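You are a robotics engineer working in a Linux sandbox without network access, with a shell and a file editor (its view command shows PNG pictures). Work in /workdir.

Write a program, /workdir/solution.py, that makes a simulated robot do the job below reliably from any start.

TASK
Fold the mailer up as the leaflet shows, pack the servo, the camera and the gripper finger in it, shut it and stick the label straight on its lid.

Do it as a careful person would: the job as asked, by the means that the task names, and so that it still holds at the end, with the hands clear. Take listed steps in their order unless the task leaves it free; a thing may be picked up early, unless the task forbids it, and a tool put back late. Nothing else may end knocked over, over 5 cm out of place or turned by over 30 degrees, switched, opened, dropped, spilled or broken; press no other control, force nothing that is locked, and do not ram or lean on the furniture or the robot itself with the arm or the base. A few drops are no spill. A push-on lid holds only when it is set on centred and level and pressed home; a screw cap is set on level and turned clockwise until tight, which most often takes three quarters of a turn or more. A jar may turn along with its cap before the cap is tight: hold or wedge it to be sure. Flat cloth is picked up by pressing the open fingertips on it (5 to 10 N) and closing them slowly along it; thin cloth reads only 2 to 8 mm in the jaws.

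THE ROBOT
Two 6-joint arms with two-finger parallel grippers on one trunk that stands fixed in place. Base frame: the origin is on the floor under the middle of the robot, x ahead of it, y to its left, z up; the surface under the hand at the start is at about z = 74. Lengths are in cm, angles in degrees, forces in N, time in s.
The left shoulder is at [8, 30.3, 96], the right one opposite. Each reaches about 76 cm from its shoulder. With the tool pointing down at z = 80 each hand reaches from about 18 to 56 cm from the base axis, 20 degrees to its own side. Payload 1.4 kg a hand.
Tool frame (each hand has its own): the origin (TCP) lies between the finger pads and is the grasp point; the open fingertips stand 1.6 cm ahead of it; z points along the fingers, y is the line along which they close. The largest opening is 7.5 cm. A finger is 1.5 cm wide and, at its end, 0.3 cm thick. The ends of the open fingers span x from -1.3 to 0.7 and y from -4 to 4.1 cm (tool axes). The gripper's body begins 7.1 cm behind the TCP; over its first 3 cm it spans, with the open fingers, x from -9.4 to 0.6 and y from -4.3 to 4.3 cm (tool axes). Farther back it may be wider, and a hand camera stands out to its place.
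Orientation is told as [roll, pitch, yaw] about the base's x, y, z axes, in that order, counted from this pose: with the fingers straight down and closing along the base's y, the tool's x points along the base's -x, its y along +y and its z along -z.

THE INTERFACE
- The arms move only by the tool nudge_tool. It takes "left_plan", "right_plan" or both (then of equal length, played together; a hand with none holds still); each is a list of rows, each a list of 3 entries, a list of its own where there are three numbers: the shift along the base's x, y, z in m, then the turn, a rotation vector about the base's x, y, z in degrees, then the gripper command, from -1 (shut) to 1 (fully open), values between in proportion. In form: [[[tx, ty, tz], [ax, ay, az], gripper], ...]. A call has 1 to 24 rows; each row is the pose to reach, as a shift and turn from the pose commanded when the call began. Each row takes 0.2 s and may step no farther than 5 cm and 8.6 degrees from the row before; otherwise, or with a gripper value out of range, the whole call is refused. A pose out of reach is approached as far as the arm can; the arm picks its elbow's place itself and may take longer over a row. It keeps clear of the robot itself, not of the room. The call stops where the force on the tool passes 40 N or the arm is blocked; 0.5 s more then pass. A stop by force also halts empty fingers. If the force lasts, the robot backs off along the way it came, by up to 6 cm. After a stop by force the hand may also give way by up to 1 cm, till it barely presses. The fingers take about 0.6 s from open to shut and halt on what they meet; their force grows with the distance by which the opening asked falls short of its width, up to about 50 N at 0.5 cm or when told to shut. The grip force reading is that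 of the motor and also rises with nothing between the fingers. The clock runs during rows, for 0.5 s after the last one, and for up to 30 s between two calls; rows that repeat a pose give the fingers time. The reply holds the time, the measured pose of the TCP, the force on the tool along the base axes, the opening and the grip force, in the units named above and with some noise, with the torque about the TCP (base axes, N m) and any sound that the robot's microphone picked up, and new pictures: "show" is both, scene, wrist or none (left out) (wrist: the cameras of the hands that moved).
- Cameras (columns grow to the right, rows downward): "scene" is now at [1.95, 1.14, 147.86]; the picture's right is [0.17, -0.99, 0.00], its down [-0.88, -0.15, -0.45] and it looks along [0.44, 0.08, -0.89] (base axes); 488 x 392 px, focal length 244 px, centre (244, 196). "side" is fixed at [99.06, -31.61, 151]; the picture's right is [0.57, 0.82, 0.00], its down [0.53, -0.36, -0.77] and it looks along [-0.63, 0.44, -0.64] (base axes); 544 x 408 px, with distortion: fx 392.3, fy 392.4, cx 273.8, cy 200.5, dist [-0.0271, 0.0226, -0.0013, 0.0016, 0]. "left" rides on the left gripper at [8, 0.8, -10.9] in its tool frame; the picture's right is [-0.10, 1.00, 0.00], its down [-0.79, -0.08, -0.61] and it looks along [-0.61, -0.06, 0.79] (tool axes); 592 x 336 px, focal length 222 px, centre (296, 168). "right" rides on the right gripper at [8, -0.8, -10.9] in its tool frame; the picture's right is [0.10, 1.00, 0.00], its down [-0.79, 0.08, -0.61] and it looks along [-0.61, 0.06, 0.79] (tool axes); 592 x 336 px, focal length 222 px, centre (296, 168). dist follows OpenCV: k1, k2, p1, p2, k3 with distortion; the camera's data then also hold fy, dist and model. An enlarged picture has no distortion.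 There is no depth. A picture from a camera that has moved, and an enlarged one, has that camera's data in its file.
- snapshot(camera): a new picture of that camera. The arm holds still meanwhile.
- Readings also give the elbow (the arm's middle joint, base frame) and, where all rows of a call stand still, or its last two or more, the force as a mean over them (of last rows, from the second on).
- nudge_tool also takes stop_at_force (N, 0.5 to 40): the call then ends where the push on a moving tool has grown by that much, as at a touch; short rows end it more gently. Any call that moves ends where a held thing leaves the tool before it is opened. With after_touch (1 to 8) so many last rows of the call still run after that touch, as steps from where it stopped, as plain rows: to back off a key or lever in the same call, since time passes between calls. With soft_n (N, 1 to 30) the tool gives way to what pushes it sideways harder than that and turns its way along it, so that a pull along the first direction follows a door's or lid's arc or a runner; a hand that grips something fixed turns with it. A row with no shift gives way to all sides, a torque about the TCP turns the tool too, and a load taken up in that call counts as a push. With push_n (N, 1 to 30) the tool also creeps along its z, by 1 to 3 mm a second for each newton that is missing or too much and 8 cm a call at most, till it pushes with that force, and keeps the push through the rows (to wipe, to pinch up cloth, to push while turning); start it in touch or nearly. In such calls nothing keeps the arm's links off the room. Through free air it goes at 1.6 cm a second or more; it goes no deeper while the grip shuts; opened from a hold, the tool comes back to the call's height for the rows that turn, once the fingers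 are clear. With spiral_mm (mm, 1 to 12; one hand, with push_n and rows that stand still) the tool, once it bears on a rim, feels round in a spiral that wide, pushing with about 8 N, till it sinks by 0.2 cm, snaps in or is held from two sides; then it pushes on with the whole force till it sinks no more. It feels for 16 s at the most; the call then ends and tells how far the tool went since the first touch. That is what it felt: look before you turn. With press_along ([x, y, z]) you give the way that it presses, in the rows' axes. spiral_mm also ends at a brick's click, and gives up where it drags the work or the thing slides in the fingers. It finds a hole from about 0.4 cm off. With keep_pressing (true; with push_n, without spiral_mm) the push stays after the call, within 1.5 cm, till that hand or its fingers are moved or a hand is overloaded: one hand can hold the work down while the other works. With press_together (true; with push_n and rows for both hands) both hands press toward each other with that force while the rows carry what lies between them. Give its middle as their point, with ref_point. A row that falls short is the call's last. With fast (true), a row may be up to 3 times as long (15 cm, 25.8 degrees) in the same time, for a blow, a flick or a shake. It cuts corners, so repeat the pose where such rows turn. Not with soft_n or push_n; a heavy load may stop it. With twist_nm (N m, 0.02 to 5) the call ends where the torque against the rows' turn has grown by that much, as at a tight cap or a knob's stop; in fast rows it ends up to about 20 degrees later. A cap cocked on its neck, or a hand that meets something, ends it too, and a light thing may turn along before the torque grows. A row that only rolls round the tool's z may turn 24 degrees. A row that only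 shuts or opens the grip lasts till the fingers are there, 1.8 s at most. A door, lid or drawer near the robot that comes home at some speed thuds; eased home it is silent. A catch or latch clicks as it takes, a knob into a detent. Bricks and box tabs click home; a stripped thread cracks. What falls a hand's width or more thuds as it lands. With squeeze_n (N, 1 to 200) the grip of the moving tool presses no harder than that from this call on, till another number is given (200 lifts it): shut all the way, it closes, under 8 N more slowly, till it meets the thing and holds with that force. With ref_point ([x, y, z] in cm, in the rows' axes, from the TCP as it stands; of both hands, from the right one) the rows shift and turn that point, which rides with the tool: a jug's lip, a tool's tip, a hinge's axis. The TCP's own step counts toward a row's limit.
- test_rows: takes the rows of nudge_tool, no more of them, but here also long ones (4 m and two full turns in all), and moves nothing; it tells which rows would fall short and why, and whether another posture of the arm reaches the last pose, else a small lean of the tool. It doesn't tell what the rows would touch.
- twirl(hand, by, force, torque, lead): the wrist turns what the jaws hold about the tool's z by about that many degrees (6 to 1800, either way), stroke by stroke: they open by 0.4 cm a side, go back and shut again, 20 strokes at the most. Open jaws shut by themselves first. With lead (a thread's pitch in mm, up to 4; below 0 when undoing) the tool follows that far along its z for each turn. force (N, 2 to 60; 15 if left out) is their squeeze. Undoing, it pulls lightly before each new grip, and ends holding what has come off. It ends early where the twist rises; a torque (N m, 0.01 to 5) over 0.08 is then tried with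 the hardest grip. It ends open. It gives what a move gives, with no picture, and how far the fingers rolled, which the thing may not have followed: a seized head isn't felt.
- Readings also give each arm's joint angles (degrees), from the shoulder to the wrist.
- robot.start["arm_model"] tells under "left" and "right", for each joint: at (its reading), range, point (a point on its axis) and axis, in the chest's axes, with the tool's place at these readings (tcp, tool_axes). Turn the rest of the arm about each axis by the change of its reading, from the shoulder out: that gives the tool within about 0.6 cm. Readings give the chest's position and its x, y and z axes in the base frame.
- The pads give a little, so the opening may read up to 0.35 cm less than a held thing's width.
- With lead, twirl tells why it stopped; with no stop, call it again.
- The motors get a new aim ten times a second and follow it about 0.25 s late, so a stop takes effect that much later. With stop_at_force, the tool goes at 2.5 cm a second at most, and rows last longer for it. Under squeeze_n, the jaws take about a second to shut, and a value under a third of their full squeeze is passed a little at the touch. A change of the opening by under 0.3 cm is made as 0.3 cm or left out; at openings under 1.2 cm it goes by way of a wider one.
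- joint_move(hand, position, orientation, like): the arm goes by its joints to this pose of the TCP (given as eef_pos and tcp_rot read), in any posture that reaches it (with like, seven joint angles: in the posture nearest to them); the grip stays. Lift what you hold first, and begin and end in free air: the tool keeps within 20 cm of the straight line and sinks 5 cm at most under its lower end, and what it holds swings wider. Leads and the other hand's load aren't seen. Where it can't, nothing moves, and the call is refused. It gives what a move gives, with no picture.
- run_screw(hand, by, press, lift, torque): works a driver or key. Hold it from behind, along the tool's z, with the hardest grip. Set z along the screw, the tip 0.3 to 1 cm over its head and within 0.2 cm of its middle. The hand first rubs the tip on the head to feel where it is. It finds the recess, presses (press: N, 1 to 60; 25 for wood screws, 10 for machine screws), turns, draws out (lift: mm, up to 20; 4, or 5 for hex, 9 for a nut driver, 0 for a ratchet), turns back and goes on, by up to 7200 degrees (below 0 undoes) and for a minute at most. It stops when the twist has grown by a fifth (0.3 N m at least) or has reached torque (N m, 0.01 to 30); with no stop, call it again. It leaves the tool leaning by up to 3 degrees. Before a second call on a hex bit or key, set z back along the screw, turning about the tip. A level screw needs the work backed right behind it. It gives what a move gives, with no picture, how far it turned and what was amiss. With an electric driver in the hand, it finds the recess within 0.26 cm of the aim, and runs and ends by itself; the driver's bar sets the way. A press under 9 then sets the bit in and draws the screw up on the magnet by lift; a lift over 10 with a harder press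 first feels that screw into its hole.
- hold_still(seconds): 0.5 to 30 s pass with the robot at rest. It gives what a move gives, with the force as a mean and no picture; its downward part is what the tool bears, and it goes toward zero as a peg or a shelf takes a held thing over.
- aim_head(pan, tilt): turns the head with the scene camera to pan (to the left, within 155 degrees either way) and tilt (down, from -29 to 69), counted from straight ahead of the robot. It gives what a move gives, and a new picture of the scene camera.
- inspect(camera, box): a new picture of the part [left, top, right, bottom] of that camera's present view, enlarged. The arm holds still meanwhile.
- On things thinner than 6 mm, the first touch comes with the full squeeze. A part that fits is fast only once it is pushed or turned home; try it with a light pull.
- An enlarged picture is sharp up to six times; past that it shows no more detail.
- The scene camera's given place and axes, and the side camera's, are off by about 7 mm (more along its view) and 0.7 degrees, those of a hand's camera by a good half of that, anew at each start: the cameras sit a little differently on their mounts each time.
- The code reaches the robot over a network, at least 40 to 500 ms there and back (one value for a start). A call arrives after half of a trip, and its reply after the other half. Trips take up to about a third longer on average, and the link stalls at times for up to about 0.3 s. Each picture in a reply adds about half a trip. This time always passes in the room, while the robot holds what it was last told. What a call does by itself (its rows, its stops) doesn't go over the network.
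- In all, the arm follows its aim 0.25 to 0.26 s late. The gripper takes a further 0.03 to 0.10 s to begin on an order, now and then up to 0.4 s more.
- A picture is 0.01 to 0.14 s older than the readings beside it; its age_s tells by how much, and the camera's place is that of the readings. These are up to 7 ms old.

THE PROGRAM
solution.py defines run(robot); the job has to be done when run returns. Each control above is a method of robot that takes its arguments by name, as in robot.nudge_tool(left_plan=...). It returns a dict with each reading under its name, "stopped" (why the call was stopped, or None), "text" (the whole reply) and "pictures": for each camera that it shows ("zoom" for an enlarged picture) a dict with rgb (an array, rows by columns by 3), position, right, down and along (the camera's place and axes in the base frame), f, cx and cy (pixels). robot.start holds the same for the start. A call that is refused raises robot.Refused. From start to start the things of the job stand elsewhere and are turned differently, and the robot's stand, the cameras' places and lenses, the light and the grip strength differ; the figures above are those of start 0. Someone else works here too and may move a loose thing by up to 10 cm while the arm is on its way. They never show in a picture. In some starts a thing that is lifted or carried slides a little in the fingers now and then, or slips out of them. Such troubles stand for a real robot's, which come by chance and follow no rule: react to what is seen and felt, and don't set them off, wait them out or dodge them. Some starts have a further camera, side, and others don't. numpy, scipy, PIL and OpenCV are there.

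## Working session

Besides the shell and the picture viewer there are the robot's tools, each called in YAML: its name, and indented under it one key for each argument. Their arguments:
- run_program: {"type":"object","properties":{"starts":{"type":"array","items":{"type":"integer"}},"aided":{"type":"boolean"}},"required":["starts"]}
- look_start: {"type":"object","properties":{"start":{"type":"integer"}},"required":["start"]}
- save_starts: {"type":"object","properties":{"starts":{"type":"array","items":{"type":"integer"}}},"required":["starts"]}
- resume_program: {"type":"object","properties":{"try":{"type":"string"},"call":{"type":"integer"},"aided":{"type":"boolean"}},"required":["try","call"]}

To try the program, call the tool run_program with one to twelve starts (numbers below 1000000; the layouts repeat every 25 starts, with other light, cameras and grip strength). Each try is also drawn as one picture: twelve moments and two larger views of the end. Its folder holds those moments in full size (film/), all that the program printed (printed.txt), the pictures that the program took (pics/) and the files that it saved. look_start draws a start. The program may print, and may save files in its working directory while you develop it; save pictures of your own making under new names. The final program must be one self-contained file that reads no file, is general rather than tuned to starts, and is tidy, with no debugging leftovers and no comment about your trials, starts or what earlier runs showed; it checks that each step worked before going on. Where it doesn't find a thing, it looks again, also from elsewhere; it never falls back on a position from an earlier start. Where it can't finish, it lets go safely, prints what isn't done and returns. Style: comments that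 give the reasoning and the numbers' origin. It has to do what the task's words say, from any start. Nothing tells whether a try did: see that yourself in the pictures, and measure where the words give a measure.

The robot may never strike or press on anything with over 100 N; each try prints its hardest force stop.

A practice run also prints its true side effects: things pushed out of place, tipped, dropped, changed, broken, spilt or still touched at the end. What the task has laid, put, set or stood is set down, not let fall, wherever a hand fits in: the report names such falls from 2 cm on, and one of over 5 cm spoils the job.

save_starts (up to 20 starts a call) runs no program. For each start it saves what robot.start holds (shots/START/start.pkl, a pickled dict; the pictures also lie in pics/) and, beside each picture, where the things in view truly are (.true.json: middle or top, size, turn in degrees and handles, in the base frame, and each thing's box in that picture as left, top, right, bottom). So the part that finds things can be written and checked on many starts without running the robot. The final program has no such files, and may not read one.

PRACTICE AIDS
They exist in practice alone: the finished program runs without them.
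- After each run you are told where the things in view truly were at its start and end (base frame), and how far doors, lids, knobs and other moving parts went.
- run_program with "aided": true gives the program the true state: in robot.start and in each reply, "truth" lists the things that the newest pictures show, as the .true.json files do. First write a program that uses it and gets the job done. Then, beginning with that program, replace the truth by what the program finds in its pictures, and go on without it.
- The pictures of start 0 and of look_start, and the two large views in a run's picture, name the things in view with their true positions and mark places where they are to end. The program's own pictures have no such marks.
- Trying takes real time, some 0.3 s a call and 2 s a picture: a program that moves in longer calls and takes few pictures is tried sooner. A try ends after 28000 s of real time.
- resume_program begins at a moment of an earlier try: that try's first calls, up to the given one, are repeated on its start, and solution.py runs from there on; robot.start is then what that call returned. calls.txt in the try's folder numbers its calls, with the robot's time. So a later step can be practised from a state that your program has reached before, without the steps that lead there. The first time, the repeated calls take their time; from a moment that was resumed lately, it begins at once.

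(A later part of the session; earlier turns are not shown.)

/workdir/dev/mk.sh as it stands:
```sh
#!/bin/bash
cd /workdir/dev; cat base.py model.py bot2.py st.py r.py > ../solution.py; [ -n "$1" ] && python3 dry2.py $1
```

resume_program:
  try: "115_start237"
  call: 197
  aided: true

```text
start 237: the program ran to its end; ended at 533 s after 52 calls; force stops 0; side effects: spares box left back ear is still touched; spares box right side is still touched; spares box right inner is still touched; spares box right roll is still touched; picture: runs/116_start237/film.png
truly, at the start (base frame, cm): mailer middle [39.2, -10.4, 74.1], turned 25.0 degrees; servo middle [50.3, 18.3, 74.9], turned 139.0 degrees; mailer inside top [39.0, -10.0, 74.3], turned 25.0 degrees; camera middle [34.7, 35.3, 74.9], turned 63.0 degrees; gripper finger middle [49.8, 35.0, 74.9], turned -145.0 degrees; label middle [54.2, -39.6, 81.5], turned -71.0 degrees; mailer left outer wall middle [27.2, -16.1, 74.1], turned to -0.0 degrees (shut 90.0, open 0.0); mailer left back ear middle [24.1, -7.1, 74.1], turned to 0.0 degrees (shut 90.0, open 0.0); mailer back wall middle [35.1, -1.7, 74.1], turned to -0.0 degrees (shut 90.0, open 0.0); mailer left wall top middle [23.9, -17.7, 74.1], turned to -0.0 degrees (shut 90.0, open 0.0); mailer left front ear middle [32.2, -24.1, 74.1], turned to -0.0 degrees (shut 90.0, open 0.0); mailer left inner wall middle [20.5, -19.3, 74.1], turned to -0.0 degrees (shut 90.0, open 0.0); mailer front wall middle [43.3, -19.0, 74.1], turned to 0.0 degrees (shut 90.0, open 0.0); mailer left lid wing middle [20.9, 1.9, 74.1], turned to 0.0 degrees (shut 90.0, open 0.0); mailer lid middle [31.0, 6.7, 74.1], turned to -0.0 degrees (shut 90.0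, open 0.0); mailer right back ear middle [46.2, 3.4, 74.1], turned to 0.0 degrees (shut 90.0, open 0.0)
truly, at the end (base frame, cm): mailer middle [38.7, -2.0, 74.2], turned -92.0 degrees; servo middle [51.7, 24.5, 74.9], turned -180.0 degrees; mailer inside top [39.1, -2.0, 74.3], turned -92.0 degrees; camera middle [34.7, 35.3, 74.9], turned 63.0 degrees; gripper finger middle [49.8, 35.0, 74.9], turned -145.0 degrees; label middle [54.2, -39.6, 81.5], turned -71.0 degrees; mailer right back ear middle [41.6, -11.7, 77.4], turned to 89.6 degrees (shut 90.0, open 0.0); mailer left back ear middle [42.4, 7.2, 77.4], turned to 91.9 degrees (shut 90.0, open 0.0); mailer right inner wall middle [38.3, -11.2, 77.7], turned to 100.2 degrees (shut 90.0, open 0.0); mailer right outer wall middle [38.3, -11.9, 77.6], turned to 89.8 degrees (shut 90.0, open 0.0); mailer right wall top middle [38.3, -11.5, 81.0], turned to 80.1 degrees (shut 90.0, open 0.0); mailer left front ear middle [35.5, 7.5, 77.6], turned to 92.5 degrees (shut 90.0, open 0.0); mailer left outer wall middle [39.2, 11.2, 74.2], turned to 0.3 degrees (shut 90.0, open 0.0); mailer right front ear middle [34.8, -11.4, 77.5], turned to 89.6 degrees (shut 90.0, open 0.0); mailer left wall top middle [39.4, 14.9, 74.3], turned to 0.8 degrees (shut 90.0, open 0.0); mailer right lid wing middle [44.3, -13.5, 87.0], turned to -1.3 degrees (shut 90.0, open 0.0)
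truly, parts that move: mailer left outer wall turns from 90 (shut) to 0 (open) degrees: -0 at the start, -0.1 to 1.4 on the way, 0.3 at the end; mailer left back ear turns from 90 (shut) to 0 (open) degrees: 0 at the start, 0 to 172 on the way, 91.9 at the end; mailer back wall turns from 90 (shut) to 0 (open) degrees: -0 at the start, -0.1 to 91.1 on the way, 91.1 at the end; mailer left wall top turns from 90 (shut) to 0 (open) degrees: -0 at the start, -1.3 to 11.2 on the way, 0.8 at the end; mailer left front ear turns from 90 (shut) to 0 (open) degrees: -0 at the start, -53.7 to 172 on the way, 92.5 at the end; mailer left inner wall turns from 90 (shut) to 0 (open) degrees: -0 at the start, -0 to 78.4 on the way, 37.3 at the end; mailer front wall turns from 90 (shut) to 0 (open) degrees: 0 at the start, 0 to 154.9 on the way, 82.8 at the end; mailer left lid wing turns from 90 (shut) to 0 (open) degrees: 0 at the start, 0 to 0.4 on the way, 0.3 at the end
```

```bash
cd /workdir; grep -E "tabu|click" runs/116_start237/log.txt | cut -c1-260 | head -60; wc -l src/*.py; cat src/mk.sh
```

```text
     rock-1 F=82.8 B=91.1 o=90.0 t=69.6 i=110.5 fe=89.6 be=89.6 tabu=9.214 tabz=0.244
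     unload F=82.8 B=91.1 o=90.0 t=68.7 i=111.3 fe=89.6 be=89.6 tabu=9.206 tabz=0.253
     press F=82.8 B=91.1 o=90.0 t=68.4 i=111.5 fe=89.6 be=89.6 tabu=9.195 tabz=0.257
     rock-1 F=82.8 B=91.1 o=90.0 t=69.5 i=110.5 fe=89.6 be=89.6 tabu=9.202 tabz=0.245
     unload F=82.8 B=91.1 o=90.0 t=69.0 i=111.1 fe=89.6 be=89.6 tabu=9.217 tabz=0.250
     press F=82.8 B=91.1 o=90.0 t=69.1 i=110.9 fe=89.6 be=89.6 tabu=9.204 tabz=0.249
     rock-1 F=82.8 B=91.1 o=90.0 t=69.6 i=110.4 fe=89.6 be=89.6 tabu=9.202 tabz=0.244
     unload F=82.8 B=91.1 o=90.0 t=69.0 i=111.0 fe=89.6 be=89.6 tabu=9.205 tabz=0.250
     press F=82.8 B=91.1 o=90.0 t=69.1 i=110.9 fe=89.6 be=89.6 tabu=9.204 tabz=0.249
     rock2 F=82.8 B=91.1 o=90.0 t=69.6 i=110.4 fe=89.6 be=89.6 tabu=9.202 tabz=0.244
     unload F=82.8 B=91.1 o=90.0 t=69.2 i=110.8 fe=89.6 be=89.6 tabu=9.204 tabz=0.248
     press F=82.8 B=91.1 o=90.0 t=69.0 i=111.0 fe=89.6 be=89.6 tabu=9.205 tabz=0.250
     rock2 F=82.8 B=91.1 o=90.0 t=69.5 i=110.5 fe=89.6 be=89.6 tabu=9.202 tabz=0.245
     unload F=82.8 B=91.1 o=90.0 t=69.1 i=111.0 fe=89.6 be=89.6 tabu=9.216 tabz=0.249
     press F=82.8 B=91.1 o=90.0 t=69.0 i=111.0 fe=89.6 be=89.6 tabu=9.205 tabz=0.250
     rock4 F=82.8 B=91.1 o=90.1 t=67.8 i=112.1 fe=89.7 be=89.7 tabu=9.197 tabz=0.262
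     unload F=82.8 B=91.1 o=90.1 t=67.8 i=112.2 fe=89.7 be=89.7 tabu=9.209 tabz=0.262
     press F=82.8 B=91.1 o=90.1 t=68.2 i=111.8 fe=89.7 be=89.7 tabu=9.208 tabz=0.258
     rock4 F=82.8 B=91.1 o=89.9 t=79.7 i=100.6 fe=90.0 be=89.6 tabu=9.207 tabz=0.131
     unload F=82.8 B=91.1 o=89.8 t=79.6 i=100.7 fe=89.5 be=89.6 tabu=9.207 tabz=0.133
249   r[10,-3.1,6.8] e[0.5,0.1,-0.4] F[-3,2,22] g0.94  heard: click, click
     press F=82.8 B=91.1 o=89.8 t=80.1 i=100.2 fe=89.6 be=89.6 tabu=9.206 tabz=0.127
    27 src/collect.py
    94 src/dry.py
     4 src/ed.py
    24 src/extra.py
    50 src/fake.py
   135 src/harness.py
    29 src/off.py
   132 src/p0.py
   251 src/p1.py
   458 src/p2.py
   248 src/p3.py
   255 src/p4.py
   497 src/p5.py
   327 src/p6.py
     9 src/q.py
    28 src/t1.py
    44 src/t2.py
    28 src/t3.py
    12 src/t4.py
    14 src/t5.py
    12 src/t6.py
    18 src/t7.py
  2696 total
#!/bin/bash
# usage: mk.sh "dev_run arguments"  (no argument: the plain program)
cd /workdir/src; cat p0.py p1.py p2.py p3.py p4.py p5.py p6.py > ../solution.py
if [ $# -gt 0 ]; then cat harness.py >> ../solution.py; [ -f extra.py ] && cat extra.py >> ../solution.py; echo "def run(robot): dev_run(robot,$1)" >> ../solution.py; fi
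python3 -c "import ast;ast.parse(open('/workdir/solution.py').read())"
```

```bash
cd /workdir/src; cat p5.py
```

```text
# ---------------------------------------------------------------- folding

# A crease springs back to a little over half of the angle that it was bent by, and takes
# 2 to 4 N at a panel's edge. The pushes below are these forces along the panel's arc.
PALM = vec(0.6, 0, -7.1)    # where the gripper's body meets the root of the fingers
GENTLY = dict(step=0.5, swing=4, ramp=1.5)
FRONT_LEAN = 6              # outward, of the front wall once it has sprung back


def each(part, value):
    return {f'{h} {part}': value for h in HANDS}


def prying(crease, radius, along, across, room=1.8):
    """Four moves that lift a flat panel to 42 degrees, as waypoints for side_of_finger.

    No finger gets under flat card. So one corner of its tip presses on the card's edge, with the force `along`.
    The finger then rocks onto its other corner, whereby friction lifts the edge by 0.4 cm, and twists
    that corner under it. From there on it is a wedge, against a crease that takes the force `across`;
    the steeper the panel, the less it bears along its length before the wedge slides.
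    """
    def raised_by(angle):
        bend = across * min(1, angle / 15)
        press = min(along, across * cos(angle - 5) / max(0.01, sin(angle - 5)))
        push = press * cos(angle) + bend * sin(angle), bend * cos(angle) - press * sin(angle)
        return crease + (radius - 0.1) * cos(angle), (radius + 0.2) * sin(angle), push, 22, 12

    edge = crease + radius
    return ([(edge + room, 1.2, (0, 0), -2, -10), (edge + room, 0, (0, -3), -2, -10),
             (edge + 0.3, 0, (2, -3), -2, -10), (edge, 0, (along, -3), -2, -10)],
            [(edge, 0, (along, -3), 22, -10), (edge, 0, (along, -3), 22, -10), (edge - 0.1, 0, (along, -3), 22, 12)],
            [raised_by(angle) for angle in range(0, 22, 3)], [raised_by(angle) for angle in range(24, 43, 3)])


class Folder(Dragger):
    """Folds the blank into an open box."""

    hold = {}    # the hand that holds the half-folded box, with its aim

    def pinch(self, hand, goal, least=0.1):
        """Shuts the fingers and checks that there is card between them; card reads 0.2."""
        self.go(**{hand: goal}, hold=2)
        self.check_grip(hand, least)

    def check_grip(self, hand, least=0.1):
        if self.arms.gap(hand) < least:
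            raise Failed(f'the {hand} hand has no card between its fingers')

    def check_bent(self, least, *names):
        for name in names:
            if self.folds[name] < least:
                raise Failed(f'the {name} stands at only {self.folds[name]:.0f} degrees')

    def check_follows(self, *hands, most=2.2):
        for hand in hands:
            if norm(self.arms.miss(hand)) > most:
                raise Failed(f'the {hand} hand is held up')

    def bears(self, hand):
        """Whether the hand meets half the push that it is to give; if not, it has slipped off."""
        push = self.arms.aim[hand].push
        return -self.arms.force(hand) @ push > 0.5 * push @ push

    def against(self, hand, path, holder, share=0.8, **how):
        """The other hand holds the mailer, and leans against a share of the push, or its soft arm would give way."""
        leaning = [holder.but(push=holder.push - share * a.push * [1, 1, 0]) for a in path]
        self.go(**{hand: path, OTHER[hand]: leaning}, **how)

    def stretch(self, hand, u, v, easy):
        """By how much a hand must lean at a point farther than `easy` from its shoulder: a stretched arm follows badly."""
        return np.clip(2.2 * (norm(self.from_shoulder(hand, apply(self.M, [SIDE[hand] * u, v, 0]))) - easy), 0, 20)

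    def holder(self, hand, u, v, z=CARD, push=0, out=30):
        """Shut fingertips on the flat card, at u to this hand's side."""
        return self.at([SIDE[hand] * u, v, z], lean(hand, out, self.stretch(hand, u, v, 42 + out / 6)), 0, [0, 0, -push])

    def side_of_finger(self, hand, v, u, z, push=(0, 0), near=None, twist=0, gap=3, out=16):
        """The outer finger's pad at u to this hand's side, pushing (inward, upward).

        The lean outward keeps the other finger off the card. With a twist, the pad's nearer corner leads.
        """
        s = SIDE[hand]
        near = self.stretch(hand, 14, v, 42) if near is None else near
        R = turn(Z, -s * twist) @ lean(hand, out, near)
        return self.at([s * u, v, z + 0.6 * abs(sin(near))], R, gap, [-s * push[0], 0, push[1]],
                       vec(0, s * np.sign(R[0, 1]) * gap / 2, 1.6))

    def bend_inner_walls(self):
        """Squeezes the blank between its two ends, so that friction lifts them, and bends them to 40 degrees.

        The hard squeeze also keeps the crease beside theirs straight. While both ends are held,
        at 21 degrees, the blank is set on its place.
        """
        def edge(h, *waypoint):
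            return self.side_of_finger(h, 0, *waypoint, gap=2, out=8)

        def arc(angle):
            across = min(3.5, angle / 8)
            push = 11 * cos(angle) + across * sin(angle), -11 * sin(angle) + across * cos(angle)
            return 17 + 6.6 * cos(angle), 6.8 * sin(angle), push

        def lift(move):
            move([(25.4, 1.2)])
            move([(25.4, 0, (0, -2.5))], step=0.4)
            move([(23.9, 0, (2, -2.5)), (23.6, 0, (11, -2))], step=0.5, ramp=1.5)
            move(map(arc, range(3, 22, 3)), step=0.5)
            if move is squeeze:
                self.M = self.work
                move([arc(21)], step=1, swing=2)
            move(map(arc, (24, 27, 30, 34, 38, 42, 46, 50)), step=0.5)
            move([(22.3, 4.6, (2, 0)), (25.4, 4)], step=1)

        def alone(waypoints, **how):
            self.against(hand, [edge(hand, *w) for w in waypoints], self.holder(other, 4, 0, push=press), **how)

        squeeze = partial(self.both, edge)
        loose = each('inner', (0, 60))
        self.approach(lambda: {h: [edge(h, 25.4, 12), edge(h, 25.4, 3)] for h in HANDS}, loose, step=4.5)
        if max(self.folds[name] for name in loose) < 8:
            lift(squeeze)
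            self.folds.update(each('inner', 22))
            self.look(loose)
        # Squeezed in a row, one wall bends more than the other: so each is finished while the blank is held.
        for hand, other in OTHER.items():
            name = f'{hand} inner'
            press = 20 if self.folds[name] < 9 else 9
            self.go(**{hand: [edge(hand, 25.4, 10), edge(hand, 25.4, 10), edge(hand, 25.4, 1.5)],
                       other: [edge(other, 22, 11), self.holder(other, 4, 0, 9), self.holder(other, 4, 0, 1.5)]}, step=4.5)
            self.go(**{other: [self.holder(other, 4, 0, push=2), self.holder(other, 4, 0, push=press)]}, step=0.6, ramp=3)
            if self.folds[name] < 9:
                lift(alone)
            alone([(25.4, 0.4), (23.6, 0.5, (1.5, 0)), (22.6, 2.4, (2.5, 0.5)), (20.6, 3.8, (3, 0.5)),
                   (18.6, 4.4, (3, 0)), (17.4, 4.5, (3, 0))], step=1, hold=1)
            alone([(20.5, 4.4, (1.5, 0)), (23, 4), (25, 5)], step=1.5)
            self.folds[name] = 40
            self.go(**{hand: edge(hand, 25, 10), other: [self.holder(other, 4, 0), self.holder(other, 4, 0, 10)]}, ramp=5)
        self.look(loose)
        self.check_bent(26, *loose)

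    def front_edge(self, reach, z, push=(0, 0), out=0, twist=0, gap=3):
        """Like side_of_finger, for the right hand's nearer finger before the front wall, beside its notch."""
        R = turn(Z, twist) @ turn(V, out) @ lean('right', 0, 7 + 3 * gap, 90)
        return self.at([2.4, -reach, z + 0.6 * abs(sin(out))], R, gap, [0, *push], vec(0, -np.sign(R[1, 1]) * gap / 2, 1.6))

    def lift_front_wall(self):
        """The left hand presses the floor down while the right one pries the front wall up."""
        def holder(z=CARD, push=0):
            return self.holder('left', 2.5, 3, z, push, out=35)

        def against(waypoints, **how):
            self.against('right', [self.front_edge(*w) for w in waypoints], holder(push=17), 0.6, **how)

        for along in (7.5, 9, 8, None):
            self.approach(lambda: dict(left=holder(10), right=self.front_edge(13.5, 12)), {'front': (0, 90)})
            if self.folds['front'] > 7:
                return
            if along:
                self.go(left=holder(1.5), right=[self.front_edge(14.2, z) for z in (8, 1.2)])
                self.go(left=[holder(push=2), holder(push=17)], step=0.5, ramp=3)
                for waypoints in prying(6.15, 6.65, along, 4, 1.3):
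                    against(waypoints, **GENTLY)
                against([(11.6, 4.4, (2, 0), 22, 12), (14.2, 3.8, (0, 0), 10)], step=1, ramp=3)
                self.go(left=holder(), ramp=5)
        raise Failed('the front wall does not lift')

    def raise_front_wall(self):
        """The left hand presses the floor down; the right one gets under the front wall and bends it far over."""
        def holder(z=CARD, push=0):
            return self.holder('left', 2.5 + 0.25 * far, 3, z, push)

        def behind(angle, push):
            normal = vec(0, sin(angle), cos(angle))
            point = vec(np.interp(angle, [60, 110], [2.2, 4.5]), -6.15 - 5.6 * cos(angle), 0.14 + 5.6 * sin(angle))
            R = lean('right', np.interp(angle, [60, 110], [0, 25]), np.interp(angle, [60, 150], [7, 3]), 90)
            return self.at(point - 0.45 * normal, R, 0, push * normal)

        def against(path, **how):
            self.against('right', path, holder(push=16), 0.7, **how)

        edge = partial(self.front_edge, gap=0)
        loose, far = {'front': (0, 90)}, max(0, self.M[0, 3] - 40)
        if self.folds['front'] < 50:
            self.go(left=holder(1.5), right=[edge(14, 8), edge(14, 1.5)])
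            self.go(left=[holder(push=2), holder(push=16)], right=edge(13.7, 0, (0, -1)), step=0.5, ramp=3)
            against([edge(13, 0, (3, -1)), edge(12.7, 0.9, (5, 0.5)), edge(11.7, 2.5, (4.5, 1.5)),
                     edge(10.4, 3.8, (4, 1.5))], step=0.7)
            # It has to rest nearly upright, or its ears stand too high for the side walls to roll over them.
            # From 130 degrees on the ears bear on the flat card, and it takes more force.
            against([behind(a, f) for a, f in ((65, 3.3), (90, 3.7), (115, 4.2), (135, 6), (150, 11), (170, 13))],
                    step=1.2, hold=2)
            against([behind(a, f) for a, f in ((155, 4), (135, 2.5), (110, 1), (90, 0), (72, 0))], step=2)
            self.folds.update(each('front ear', -33), front=90 - FRONT_LEAN)
        self.go(right=self.at([9, -10, 12], lean('right', 20, 5, 90), 0), left=[holder(), holder(10)], ramp=5)
        self.look(loose)
        self.check_bent(50, 'front')
        self.folds['front'] = 90 - FRONT_LEAN

    def clamp(self, hand, gap, push=(0, 0, 0)):
        """Astride the front wall."""
        point = vec(SIDE[hand] * 6, -6.15 - 5.3 * sin(FRONT_LEAN), 0.14 + 5.3 * cos(FRONT_LEAN))
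        return self.at(point, lean(hand, 22, FRONT_LEAN, 90), gap, push, TCP)

    def take_front_wall(self, hand, meanwhile=dict):
        """Grips the front wall, and by it moves the mailer to where the hands reach all of it."""
        self.approach(lambda: {hand: self.clamp(hand, 4.5).but(back=7), **meanwhile()})
        self.go(**{hand: self.clamp(hand, 4.5)})
        self.pinch(hand, self.clamp(hand, 0))
        self.M = self.fold_place
        self.go(**{hand: self.clamp(hand, 0)}, **meanwhile(), step=1.2, swing=2, hold=1)
        self.go(**{hand: self.clamp(hand, 0, -13 * Z)}, ramp=3, trim=0.6)

    def leave_front_wall(self, hand):
        self.go(**{hand: self.clamp(hand, 0)}, ramp=4)
        self.go(**{hand: self.clamp(hand, 2.5)}, hold=1)
        self.go(**{hand: self.clamp(hand, 2.5).but(back=7)})

    def centre_blank(self, loose=None):
        """Looks at the half-folded mailer, and brings it back if it has been moved."""
        self.look(loose)
        if max(np.divide(apart(self.M, self.fold_place), (2.5, 6))) > 1:
            self.park()
            hand = 'left' if self.M[1, 3] > 0 else 'right'
            self.take_front_wall(hand)
            self.leave_front_wall(hand)
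            self.look(loose)

    def fold_front_ear(self, hand):
        """The other hand holds the front wall while this one swings its ear round against it."""
        other, s = OTHER[hand], SIDE[hand]

        def behind(angle, push=0, off=0.9):
            wall = self.M @ about(vec(0, -6.15, 0.14), U, FRONT_LEAN)
            along, normal = vec(s * cos(angle), sin(angle), 0), vec(-s * sin(angle), cos(angle), 0)
            R = lean(hand, np.interp(angle, [0, 90, 170], [32, 30, 20]), np.interp(angle, [0, 90, 160], [0, -5, -10]),
                     np.interp(angle, [60, 140], [90, 0]))
            return aim(wall, vec(s * 9.49, -6.15, 3.6) + 4 * along - off * normal, R, 0, push * normal)

        def before(back):
            """Clear of the ear, which raising the wall has bent outward by up to 45 degrees."""
            return behind(0, off=6.3).but(-s * self.M[:3, 0], back)

        def against(path, **how):
            self.against(hand, path, self.clamp(other, 0, -13 * Z), **how)

        self.take_front_wall(other, lambda: {hand: before(10)})
        self.look()
        against([before(7), before(0)])
        against([behind(a, np.interp(a, [0, 12, 170], [1, 2, 2.5])) for a in range(0, 169, 12)], step=1.5, hold=2)
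        self.check_follows(hand)
        against([behind(a, f) for a, f in ((165, 2), (150, 1.5), (135, 1), (120, 0.6), (105, 0), (90, 0))], step=2)
        self.folds[f'{hand} front ear'] = 92
        self.go(**{hand: [behind(90, off=1.4), behind(90, off=1.4).but(back=9)], other: self.clamp(other, 0)}, ramp=4)
        self.leave_front_wall(other)

    def fold_back_ear(self, hand):
        """Lifts a back ear by friction, then gets under it and lays it over on the back wall."""
        other, name = OTHER[hand], f'{hand} back ear'

        def holder(z=CARD, push=0):
            return self.holder(other, 2.5, 5, z, push, out=18)

        def shut(u, z, push=(0, 0), out=13):
            return edge(u, z, push, gap=0, out=out)

        def behind(angle, push):
            return shut(9.49 + 4.3 * cos(angle) + 0.5 * sin(angle), 0.14 + 4.3 * sin(angle) - 0.5 * cos(angle),
                        (push * sin(angle), push * cos(angle)), np.interp(angle, [45, 110], [13, 20]))

        def against(path, **how):
            self.against(hand, path, holder(push=press), **how)

        edge = partial(self.side_of_finger, hand, 9)
        loose, press = {name: (0, 110)}, 15
        self.centre_blank()
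        self.both(lambda h: self.at([SIDE[h] * 16, -2, 14], lean(h, 12, 0, 20), 2), [()], step=4.5, swing=8)
        self.approach(lambda: {hand: edge(17.5, 11), other: self.holder(other, 9, 5, 12, out=18)}, loose)
        if self.folds[name] < 70:
            self.go(**{hand: [edge(16.8, 8), edge(16.8, 1.2)], other: [holder(10), holder(1.5)]})
            self.go(**{other: [holder(push=2), holder(push=press)]}, step=0.5, ramp=3)
            for along in (6, 8, 7) if self.folds[name] < 12 else ():
                *first, last = ([edge(*w) for w in waypoints] for waypoints in prying(9.49, 5.55, along, 2))
                for path in first:
                    against(path, **GENTLY)
                lifted = self.bears(hand)
                against(last, **GENTLY)
                against([edge(14.3, 4, (1, 0), 22, 12), edge(17, 3.3)], step=1, ramp=3)
                if lifted:
                    break
            press = 9
            against([shut(16.7, 3), shut(16.5, 0.2)], step=1.5, ramp=3)
            against([shut(15, 0.3, (1.5, 0)), shut(14.4, 1.3, (2, 0.3)), shut(13.3, 2.4, (1.8, 0.5)),
                     shut(11.8, 3.6, (1.8, 0.4))], step=0.7)
            against([behind(a, 2 + (a - 90) / 160) for a in (90, 110, 130, 150, 162, 172)], step=1, hold=2)
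            against([behind(a, f) for a, f in ((160, 2), (140, 1.3), (120, 0.7), (100, 0), (80, 0))], step=2)
            self.folds[name] = 90
            self.go(**{hand: [shut(13, 11), shut(20, 12)],
                       other: [holder(), holder(10), self.holder(other, 12, 3, 12, out=18)]}, ramp=5)
            self.look(loose)
        self.check_bent(70, name)

    def back_ear(self, hand, wall, attitude, gap, push=0):
        """Astride a back ear, with the back wall at the angle `wall`; at attitude 90 along the wall's normal."""
        frame = self.M @ about(vec(0, 6.15, 0.14), U, wall)
        return aim(frame, [SIDE[hand] * 9.45, 10.3, 3.95], lean(hand, 0, attitude - 90), gap, tip=TCP).but(push=-push * Z)

    def raise_back_wall(self):
        """Raises the back wall by its ears, the right hand halfway and the left one fully; the left holds on."""
        def take(hand, wall, attitude):
            self.go(**{hand: self.back_ear(hand, wall, attitude, 3.5)})
            self.pinch(hand, self.back_ear(hand, wall, attitude, 0))

        def hover(hand, wall, attitude):
            return self.back_ear(hand, wall, attitude + 8, 3.5).but(back=5)

        def aside(hand):
            return self.at([SIDE[hand] * 19, -3, 14], lean(hand, 15, 15), 3.5)

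        self.both(aside, [()], step=4)
        self.centre_blank({'back': (0, 70)})
        self.both(aside, [()], step=4)
        helped = self.folds['back'] < 25
        if helped:
            # Leaning by more than 41 degrees, the right hand's camera would meet the front wall.
            start, attitude = self.folds['back'], 89 + min(12, self.stretch('right', 9.45, 9.5, 45))
            half = 41 + 90 - attitude
            self.approach(lambda: dict(right=hover('right', start, attitude)))
            take('right', start, attitude)
            self.go(right=[self.back_ear('right', a, attitude, 0, 4) for a in np.linspace(start, half, 6)[1:]], step=1.5)
            self.folds['back'] = half
            self.look({'back': (12, 60)})
        half = self.folds['back']
        self.go(left=hover('left', half, 49))
        take('left', half, 49)
        if helped:
            self.go(right=Aim(self.arms.true('right'), 3), left=self.back_ear('left', half, 49, 0, 4), hold=1)
            self.go(right=[self.back_ear('right', half, 70, 3.5).but(back=6), aside('right')])
        self.go(left=[self.back_ear('left', a, 49, 0, 5) for a in np.linspace(half, 92, 6)[1:]], step=1.5)
        hold = self.back_ear('left', 92, 49, 0, 12)
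        # Only an upright back wall keeps the side wall from leaning in and turning the ears with it.
        for _ in range(4):
            self.go(left=hold, ramp=3)
            self.check_grip('left')
            self.folds['back'] = 90
            self.look({'back': (66, 108)})
            if abs(self.folds['back'] - 89) < 2.5:
                break
            back = self.M @ about(vec(0, 6.15, 0.14), U, 90 - self.folds['back']) @ inv(self.M)
            hold = Aim(back @ hold.T, 0, hold.push, TCP)
        self.hold = dict(left=hold)

    def raise_side_wall(self, hand):
        """Pulls an outer wall up by its inner wall; let go, it rests at about 40 degrees."""
        s = SIDE[hand]

        def inner(wall, slope, gap, push=0, beyond=0):
            radius = 3.9 + beyond
            R = lean(hand, 90 - slope)
            R = turn(R[:, 1] * np.sign(R[0, 1]), 30) @ R
            point = s * (9.83 + 7.4 * cos(wall) + radius * cos(slope)), -1.5, 0.15 + 7.4 * sin(wall) + radius * sin(slope)
            return self.at(point, R, gap, [-s * push * sin(wall), 0, push * cos(wall)])

        # The lower finger comes down 2 cm beyond the inner wall's edge, and then goes under it.
        outward = s * self.M[:3, 0]
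        self.approach(lambda: {hand: inner(0, 65, 5, beyond=7).but(2.5 * outward)}, {f'{hand} wall': (0, 50)})
        if self.folds[f'{hand} wall'] < 22:
            self.go(**{hand: [inner(0, 60, 5).but(3 * outward), inner(0, 58, 5, beyond=-0.8)]}, step=2)
            self.pinch(hand, inner(0, 62, 0, beyond=-0.5))
            self.go(**{hand: [inner(w, a, 0, 2.5, -0.5) for w, a in ((20, 70), (45, 82), (62, 92), (76, 100))]},
                    step=1.5)
            self.go(**{hand: inner(79, 106, 0, 3.5, -0.5)}, hold=2, trim=1)
            self.check_grip(hand)
            self.go(**{hand: inner(48, 85, 0)}, step=1.5)
            self.go(**{hand: inner(48, 85, 3)})
            self.folds.update({f'{hand} wall': 38, f'{hand} inner': 39})
        self.go(**{hand: inner(48, 85, 3, beyond=5)})

    def roll_inner_wall(self, hand):
        """One finger pushes the outer wall up while the other rolls the inner wall over the ears."""
        s = SIDE[hand]

        def tips(inside, outside, push=(0, 0), v=2.8, near=45):
            span, middle = np.subtract(outside, inside), np.add(outside, inside) / 2
            R = lean(hand, -heading(span))
            R = turn(R[:, 1] * np.sign(R[0, 1]), near) @ R
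            return self.at([s * middle[0], v, middle[1]], R, min(7.5, norm(span)), [-s * push[0], 0, push[1]])

        def rolled(angle, outside, push):
            return tips((9.5 + 4.3 * cos(angle) + 0.2 * sin(angle), 6.9 + 4.3 * sin(angle) - 0.2 * cos(angle)),
                        outside, push)

        self.go(**{hand: [tips((19.5, 16), (22, 15.5), v=1, near=35), tips((19.5, 8), (22, 7.3))]})
        self.go(**{hand: [tips((15.8, 7.8), (20.5, 5), (0.5, 0)), tips((12.7, 8.4), (17.6, 4.6), (1, 0.5)),
                          tips((10.8, 9.3), (15.9, 5.7), (1.5, 0.7))]}, step=1.5)
        self.folds.update({f'{hand} wall': 80, f'{hand} inner': 60})
        self.go(**{hand: tips((9, 9.4), (14.2, 5.7), (2, -0.5))}, step=1.5)
        self.go(**{hand: tips((6.8, 9.2), (11.6, 5.4), (2.5, -1))}, step=1.5)
        for waypoint in ((160, (10.4, 4.6), (3, -2)), (180, (10, 4.2), (3, -3)), (200, (10, 3.8), (3, -3)),
                         (220, (10, 3.3), (3, -3)), (240, (10, 3), (2.5, -4)), (255, (10, 2.8), (2, -4))):
            self.go(**{hand: rolled(*waypoint)}, step=1, hold=1)
            self.check_follows(hand)
        self.folds.update({f'{hand} wall': 90, f'{hand} rim': 90, f'{hand} inner': 90})

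    def seat_inner_wall(self, hand):
        """The palm presses the wall's top down, with the fingers shut on it, till the tabs click home."""
        s = SIDE[hand]

        def palm(z, gap, push, near=54):
            return self.at([s * 9.5, -3.2, z], lean(hand, 0, near), gap, [-s, 0, -push], PALM)

        def move(waypoints, squeeze, **how):
            with suppress(Stopped):
                self.go(**{hand: [palm(*w) for w in waypoints]}, ramp=3, options=dict(squeeze_n=squeeze), **how)

        self.arms.heard = ''
        self.go(**{hand: palm(7.3, 1.7, 10, 52)}, step=0.5, hold=1)
        # The squeeze levers the ears down, but its friction holds the card up; so squeeze and press take turns.
        # At the click the wall's top is still some degrees high, so one more round follows.
        for _ in range(10):
            clicked = 'click' in self.arms.heard
            move([(7.3, 0, 21, near) for near in (54, 49, 59, 54)], 13, swing=3)
            if self.arms.gap(hand) > 1.4 or clicked:
                move([(7.2, 1.25, 22), (7.2, 1.25, 29)], 13, hold=3)
            else:
                # The tabs stand on the floor: unloaded, they slide over their slots, and a light squeeze keeps them there.
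                move([(7.3, 0, 8)], 16, hold=2)
                move([(7.2, 0, 29)], 5, hold=3)
            if clicked:
                break
        self.go(**{hand: palm(7.5, 2.5, 0)}, ramp=5, options=dict(squeeze_n=200))
        if 'click' not in self.arms.heard:
            raise Failed(f'the {hand} wall\'s tabs did not click home')
        self.folds.update({'front': 90, f'{hand} front ear': 90, f'{hand} back ear': 90})

    def fold_side(self, hand):
        """Folds a side wall, with new attempts if need be, while the other hand keeps its hold."""
        for _ in range(3):
            try:
                self.go(**self.hold, ramp=4)
                self.check_grip(OTHER[hand])
                self.raise_side_wall(hand)
                self.roll_inner_wall(hand)
                return self.seat_inner_wall(hand)
            except Failed as trouble:
                print(f'Trouble with the {hand} wall: {trouble}.')
                # The wall springs open, and would wedge between fingers that are not wide apart.
                now = Aim(self.arms.true(hand), 7.5)
                self.go(**{hand: now}, **self.hold, hold=3, ramp=6, options=dict(squeeze_n=200))
                self.go(**{hand: [now.but(up * Z + SIDE[hand] * out * self.M[:3, 0]) for out, up in ((1, 4), (3, 8), (7, 11))]})
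                self.look({f'{hand} wall': (0, 90), f'{hand} inner': (30, 120)})
        raise Failed(f'the {hand} wall is not locked')

    def side_wall(self, hand, gap, push=0, z=4.5, v=-1):
        return self.at([SIDE[hand] * 9.5, v, z], lean(hand, 0, 25), gap, [0, 0, -push], TCP)

    def change_holder(self):
        """The right hand takes over holding the box, by the wall that it has just locked."""
        self.go(right=self.side_wall('right', 2.5))
        self.pinch('right', self.side_wall('right', 0), 0.6)
        self.go(right=self.side_wall('right', 0, 10), left=self.hold['left'].but(push=(0, 0, 0)), ramp=4)
        self.hold = dict(right=self.arms.aim['right'])
        self.go(left=self.arms.aim['left'].but(gap=2.5), hold=1)
        self.go(left=[self.arms.aim['left'].but(shift=6.5 * Z), self.at([-20, -3, 14], lean('left', 15, 25), 3.5)])

    def hold_right_wall(self):
        if not self.arms.aim['right'].push.any():
            self.approach(lambda: dict(right=self.side_wall('right', 3.5, z=11, v=-4)))
            self.go(right=self.side_wall('right', 3.5))
            self.pinch('right', self.side_wall('right', 0), 0.6)
            self.hold = dict(right=self.side_wall('right', 0, 10))

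    def box_place(self):
        """The lid is shut best a little farther from the robot than the walls are folded."""
        return flat(42.5, np.clip(self.M[1, 3], 0.5, 2), -89)

    def slide_box(self):
        """Both hands, astride the side walls, slide the box to its place."""
        self.go(left=self.side_wall('left', 2.5), right=self.side_wall('right', 0), ramp=4)
        self.pinch('left', self.side_wall('left', 0), 0.6)
        self.check_grip('right', 0.6)
        self.M = self.box_place()
        self.both(self.side_wall, [(0,)], step=1.2, swing=2)
        self.both(self.side_wall, [(0,)], trim=0.8, hold=1)
        self.both(self.side_wall, [(3,)], hold=1)
        self.both(self.side_wall, [(3, 0, 12, -4.5)])

    def centre_box(self):
        """Looks at the open box, and slides it back if it has been moved."""
        self.park()
        self.look()
        if max(np.divide(apart(self.M, self.box_place()), (2.5, 4.5))) > 1:
            self.approach(lambda: {h: self.side_wall(h, 3.5, z=12, v=-4.5) for h in HANDS}, step=4.5, swing=8)
            self.both(self.side_wall, [(3.5,)])
            self.slide_box()
            self.park()
            self.look()
```

```bash
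cd /workdir/src; cat extra.py; cat ../runs/116_start237/log.txt | cut -c1-200 | head -90
```

```text
def fine(job,tag):
    T=PROXY.truth; g=lambda n:T.get('mailer '+n,{}).get('now',0)
    s=HAND
    log('    ',tag,' '.join(f"{k}={g(n):.1f}" for k,n in (('F','front wall'),('B','back wall'),('o',s+' outer wall'),('t',s+' wall top'),('i',s+' inner wall'),('fe',s+' front ear'),('be',s+' back ear'))),
        'tabu=%.3f tabz=%.3f'%(9.83+6.81*cos(g(s+' outer wall'))+.67*cos(g(s+' outer wall')+g(s+' wall top'))+6.94*cos(g(s+' outer wall')+g(s+' wall top')+g(s+' inner wall')),
        .14+6.81*sin(g(s+' outer wall'))+.67*sin(g(s+' outer wall')+g(s+' wall top'))+6.94*sin(g(s+' outer wall')+g(s+' wall top')+g(s+' inner wall'))))
HAND='right'
def seat_test(self):
    hand=HAND; s=SIDE[hand]
    self.go(**self.hold, ramp=4); self.raise_side_wall(hand); self.roll_inner_wall(hand)
    def palm(z, gap, push, near=54, side=-1):
        return self.at([s * 9.5, -3.2, z], lean(hand, 0, near), gap, [s*side, 0, -push], PALM)
    def move(tag,waypoints, squeeze, **how):
        with suppress(Stopped):
            self.go(**{hand: [palm(*w) for w in waypoints]}, ramp=3, options=dict(squeeze_n=squeeze), **how)
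        fine(self,tag)
    self.arms.heard = ''
    self.go(**{hand: palm(7.3, 1.7, 10, 52)}, step=0.5, hold=1)
    for side in (-1,-1,-1,2,2,4,4,-4,-4,-1):
        move(f'rock{side}',[(7.3, 0, 21, near, side) for near in (54, 49, 59, 54)], 13, swing=3)
        if 'click' in self.arms.heard: break
        move('unload',[(7.3, 0, 8, 54, side)], 16, hold=2)
        move('press',[(7.2, 0, 29, 54, side)], 5, hold=3)
        if 'click' in self.arms.heard: break
RESUME ('115_start237', (9, 1), 'seat_test') 0.4000000000000128
=== special 01:12:08
198   l[-9.8,1.6,3.8] e[-0.2,-0.5,-0.4] F[-2,-1,12] g0.22  MAI(38.7,-2.2,0.1,-91) SER(51.7,24.5,0.9,-180) CAM(34.7,35.3,0.9,63) GRI(49.8,35.0,0.9,-145) LAB(54.2,-39.6,7.5,-71) Lbe=90 Lfe=92 B=91 Li=37
199   r[24.3,-1.5,10] e[-0.1,0,-0.1] F[0,-1,2] g5.00  Ri=33 
200 LOOK [ 37.6  -2.3 -91.7] err [-1.1 -0.1 -0.7] n 216  {'Ro': -1}
201   r[18.9,-1.6,2.7] e[0.1,-0.1,-0.1] F[1,1,0] g5.00  Rfe=93 
202   r[18.7,-1.6,3.2] e[-0.1,-0.1,0.1] F[0,0,0] g0.22  Ri=50 Rt=6 Ro=5 
203   r[10.6,-1.6,10.3] e[-0.4,-0.1,-0.4] F[5,-1,-3] g0.22  Ri=18 Rt=-1 Ro=82 Rbe=91 
204   r[9.8,-1.6,10.5] e[-0.5,-0.1,-0.2] F[3,-1,-2] g0.22  Ro=86 
205   r[14.7,-1.5,9.4] e[-0.5,0,-0.2] F[-2,2,-4] g0.22  Ri=27 Ro=56 
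206   r[15.0,-1.4,9.7] e[-0.2,0.1,0.2] F[0,1,-1] g3.02  Ro=49 
207   r[15.4,-1.6,14.7] e[-0.1,-0.1,0.2] F[1,-1,-2] g3.02  Ri=31 
--- roll_inner_wall right
208   r[20.7,2.6,7.5] e[0,-0.2,-0.2] F[0,1,1] g2.52  Ro=42 
209   r[12.7,3.3,8.6] e[-0.6,0.5,1.1] F[0,0,-1] g6.19  Ri=39 Rt=3 Ro=81 
210   r[11.0,2.9,8.1] e[-0.6,0.1,0.5] F[1,0,2] g6.19  Ri=46 Ro=89 
211   r[8.2,2.8,8.0] e[-1.0,0,0.7] F[0,0,2] g6.19  Ri=58 Rt=8 
212   r[8.0,3.3,7.2] e[0,0.5,0.6] F[4,-1,2] g6.23  Ri=68 
213   r[7.8,3.4,6.3] e[0.2,0.6,0.7] F[3,0,2] g5.65  Ri=84 Rt=12 
214   r[7.8,3.4,5.4] e[0.1,0.6,0.7] F[4,0,3] g4.97  Ri=102 
215   r[8.1,3.4,4.3] e[0,0.6,0.6] F[4,1,3] g4.00  Ri=123 
219   r[8.5,3.4,3.8] e[-0.1,0.6,0.6] F[4,0,6] g2.74  Ri=134 Rt=16 Rfe=90 
220   r[9.0,3.5,3.5] e[-0.1,0.7,0.7] F[4,0,7] g1.84  Ri=128 Rt=36 
224   r[9.3,-3.3,7.8] e[-0.2,-0.1,0.5] F[0,-5,18] g1.66  Ri=124 Rt=46 
225   r[9.6,-3.3,7.4] e[0.1,-0.1,0.1] F[2,-3,16] g0.94  Ri=110 Rt=70 
     rock-1 F=82.8 B=91.1 o=90.0 t=69.6 i=110.5 fe=89.6 be=89.6 tabu=9.214 tabz=0.244
226   r[9.5,-3.0,7.7] e[0,0.2,0.4] F[2,-3,8] g0.90  
     unload F=82.8 B=91.1 o=90.0 t=68.7 i=111.3 fe=89.6 be=89.6 tabu=9.206 tabz=0.253
227   r[9.8,-3.5,7.0] e[0.3,-0.3,-0.2] F[1,-2,24] g0.94  
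     press F=82.8 B=91.1 o=90.0 t=68.4 i=111.5 fe=89.6 be=89.6 tabu=9.195 tabz=0.257
228   r[9.5,-3.1,7.5] e[0,0.1,0.2] F[3,0,14] g0.94  
     rock-1 F=82.8 B=91.1 o=90.0 t=69.5 i=110.5 fe=89.6 be=89.6 tabu=9.202 tabz=0.245
229   r[9.4,-2.9,7.8] e[-0.1,0.3,0.5] F[2,-1,7] g0.90  
     unload F=82.8 B=91.1 o=90.0 t=69.0 i=111.1 fe=89.6 be=89.6 tabu=9.217 tabz=0.250
230   r[9.6,-3.4,6.9] e[0.1,-0.2,-0.3] F[3,-2,25] g0.94  
     press F=82.8 B=91.1 o=90.0 t=69.1 i=110.9 fe=89.6 be=89.6 tabu=9.204 tabz=0.249
231   r[9.4,-3.0,7.5] e[-0.1,0.2,0.2] F[2,1,12] g0.94  
     rock-1 F=82.8 B=91.1 o=90.0 t=69.6 i=110.4 fe=89.6 be=89.6 tabu=9.202 tabz=0.244
232   r[9.4,-2.7,7.8] e[-0.1,0.5,0.5] F[1,-1,4] g0.90  
     unload F=82.8 B=91.1 o=90.0 t=69.0 i=111.0 fe=89.6 be=89.6 tabu=9.205 tabz=0.250
233   r[9.6,-3.2,7.0] e[0.1,0,-0.2] F[2,-1,24] g0.94  
     press F=82.8 B=91.1 o=90.0 t=69.1 i=110.9 fe=89.6 be=89.6 tabu=9.204 tabz=0.249
234   r[9.7,-2.8,7.4] e[0.2,0.4,0.1] F[-1,1,12] g0.94  
     rock2 F=82.8 B=91.1 o=90.0 t=69.6 i=110.4 fe=89.6 be=89.6 tabu=9.202 tabz=0.244
235   r[9.6,-2.5,7.7] e[0.1,0.7,0.4] F[0,0,5] g0.90  
     unload F=82.8 B=91.1 o=90.0 t=69.2 i=110.8 fe=89.6 be=89.6 tabu=9.204 tabz=0.248
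236   r[9.8,-3.0,7.1] e[0.3,0.2,-0.1] F[-1,1,22] g0.94  
     press F=82.8 B=91.1 o=90.0 t=69.0 i=111.0 fe=89.6 be=89.6 tabu=9.205 tabz=0.250
237   r[9.6,-2.8,7.4] e[0.1,0.4,0.1] F[0,1,13] g0.94  
     rock2 F=82.8 B=91.1 o=90.0 t=69.5 i=110.5 fe=89.6 be=89.6 tabu=9.202 tabz=0.245
238   r[9.6,-2.5,7.7] e[0.1,0.7,0.4] F[0,0,7] g0.90  
     unload F=82.8 B=91.1 o=90.0 t=69.1 i=111.0 fe=89.6 be=89.6 tabu=9.216 tabz=0.249
239   r[9.8,-3.0,7.0] e[0.3,0.2,-0.2] F[-1,0,23] g0.94  
     press F=82.8 B=91.1 o=90.0 t=69.0 i=111.0 fe=89.6 be=89.6 tabu=9.205 tabz=0.250
242   r[9.7,5.4,3.7] e[0,0,0] F[0,0,1] g0.90  stopped in row 11 (right hand): the arm was blocked; the commanded pose is now the measured one
     rock4 F=82.8 B=91.1 o=90.1 t=67.8 i=112.1 fe=89.7 be=89.7 tabu=9.197 tabz=0.262
243   r[9.6,-2.4,7.7] e[0.1,0.8,0.4] F[-1,0,8] g0.90  
     unload F=82.8 B=91.1 o=90.1 t=67.8 i=112.2 fe=89.7 be=89.7 tabu=9.209 tabz=0.262
246   r[9.7,5.3,3.7] e[0,0,0] F[1,-1,2] g0.94  stopped in row 11 (right hand): the arm was blocked; the commanded pose is now the measured one
     press F=82.8 B=91.1 o=90.1 t=68.2 i=111.8 fe=89.7 be=89.7 tabu=9.208 tabz=0.258
247   r[9.8,-2.9,7.2] e[0.3,0.3,-0.1] F[0,2,14] g0.94  Ri=101 Rt=80 
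     rock4 F=82.8 B=91.1 o=89.9 t=79.7 i=100.6 fe=90.0 be=89.6 tabu=9.207 tabz=0.131
248   r[9.8,-2.6,7.6] e[0.3,0.6,0.3] F[-1,0,6] g0.94  
     unload F=82.8 B=91.1 o=89.8 t=79.6 i=100.7 fe=89.5 be=89.6 tabu=9.207 tabz=0.133
249   r[10,-3.1,6.8] e[0.5,0.1,-0.4] F[-3,2,22] g0.94  heard: click, click
     press F=82.8 B=91.1 o=89.8 t=80.1 i=100.2 fe=89.6 be=89.6 tabu=9.206 tabz=0.127
=== end 01:18:05
```

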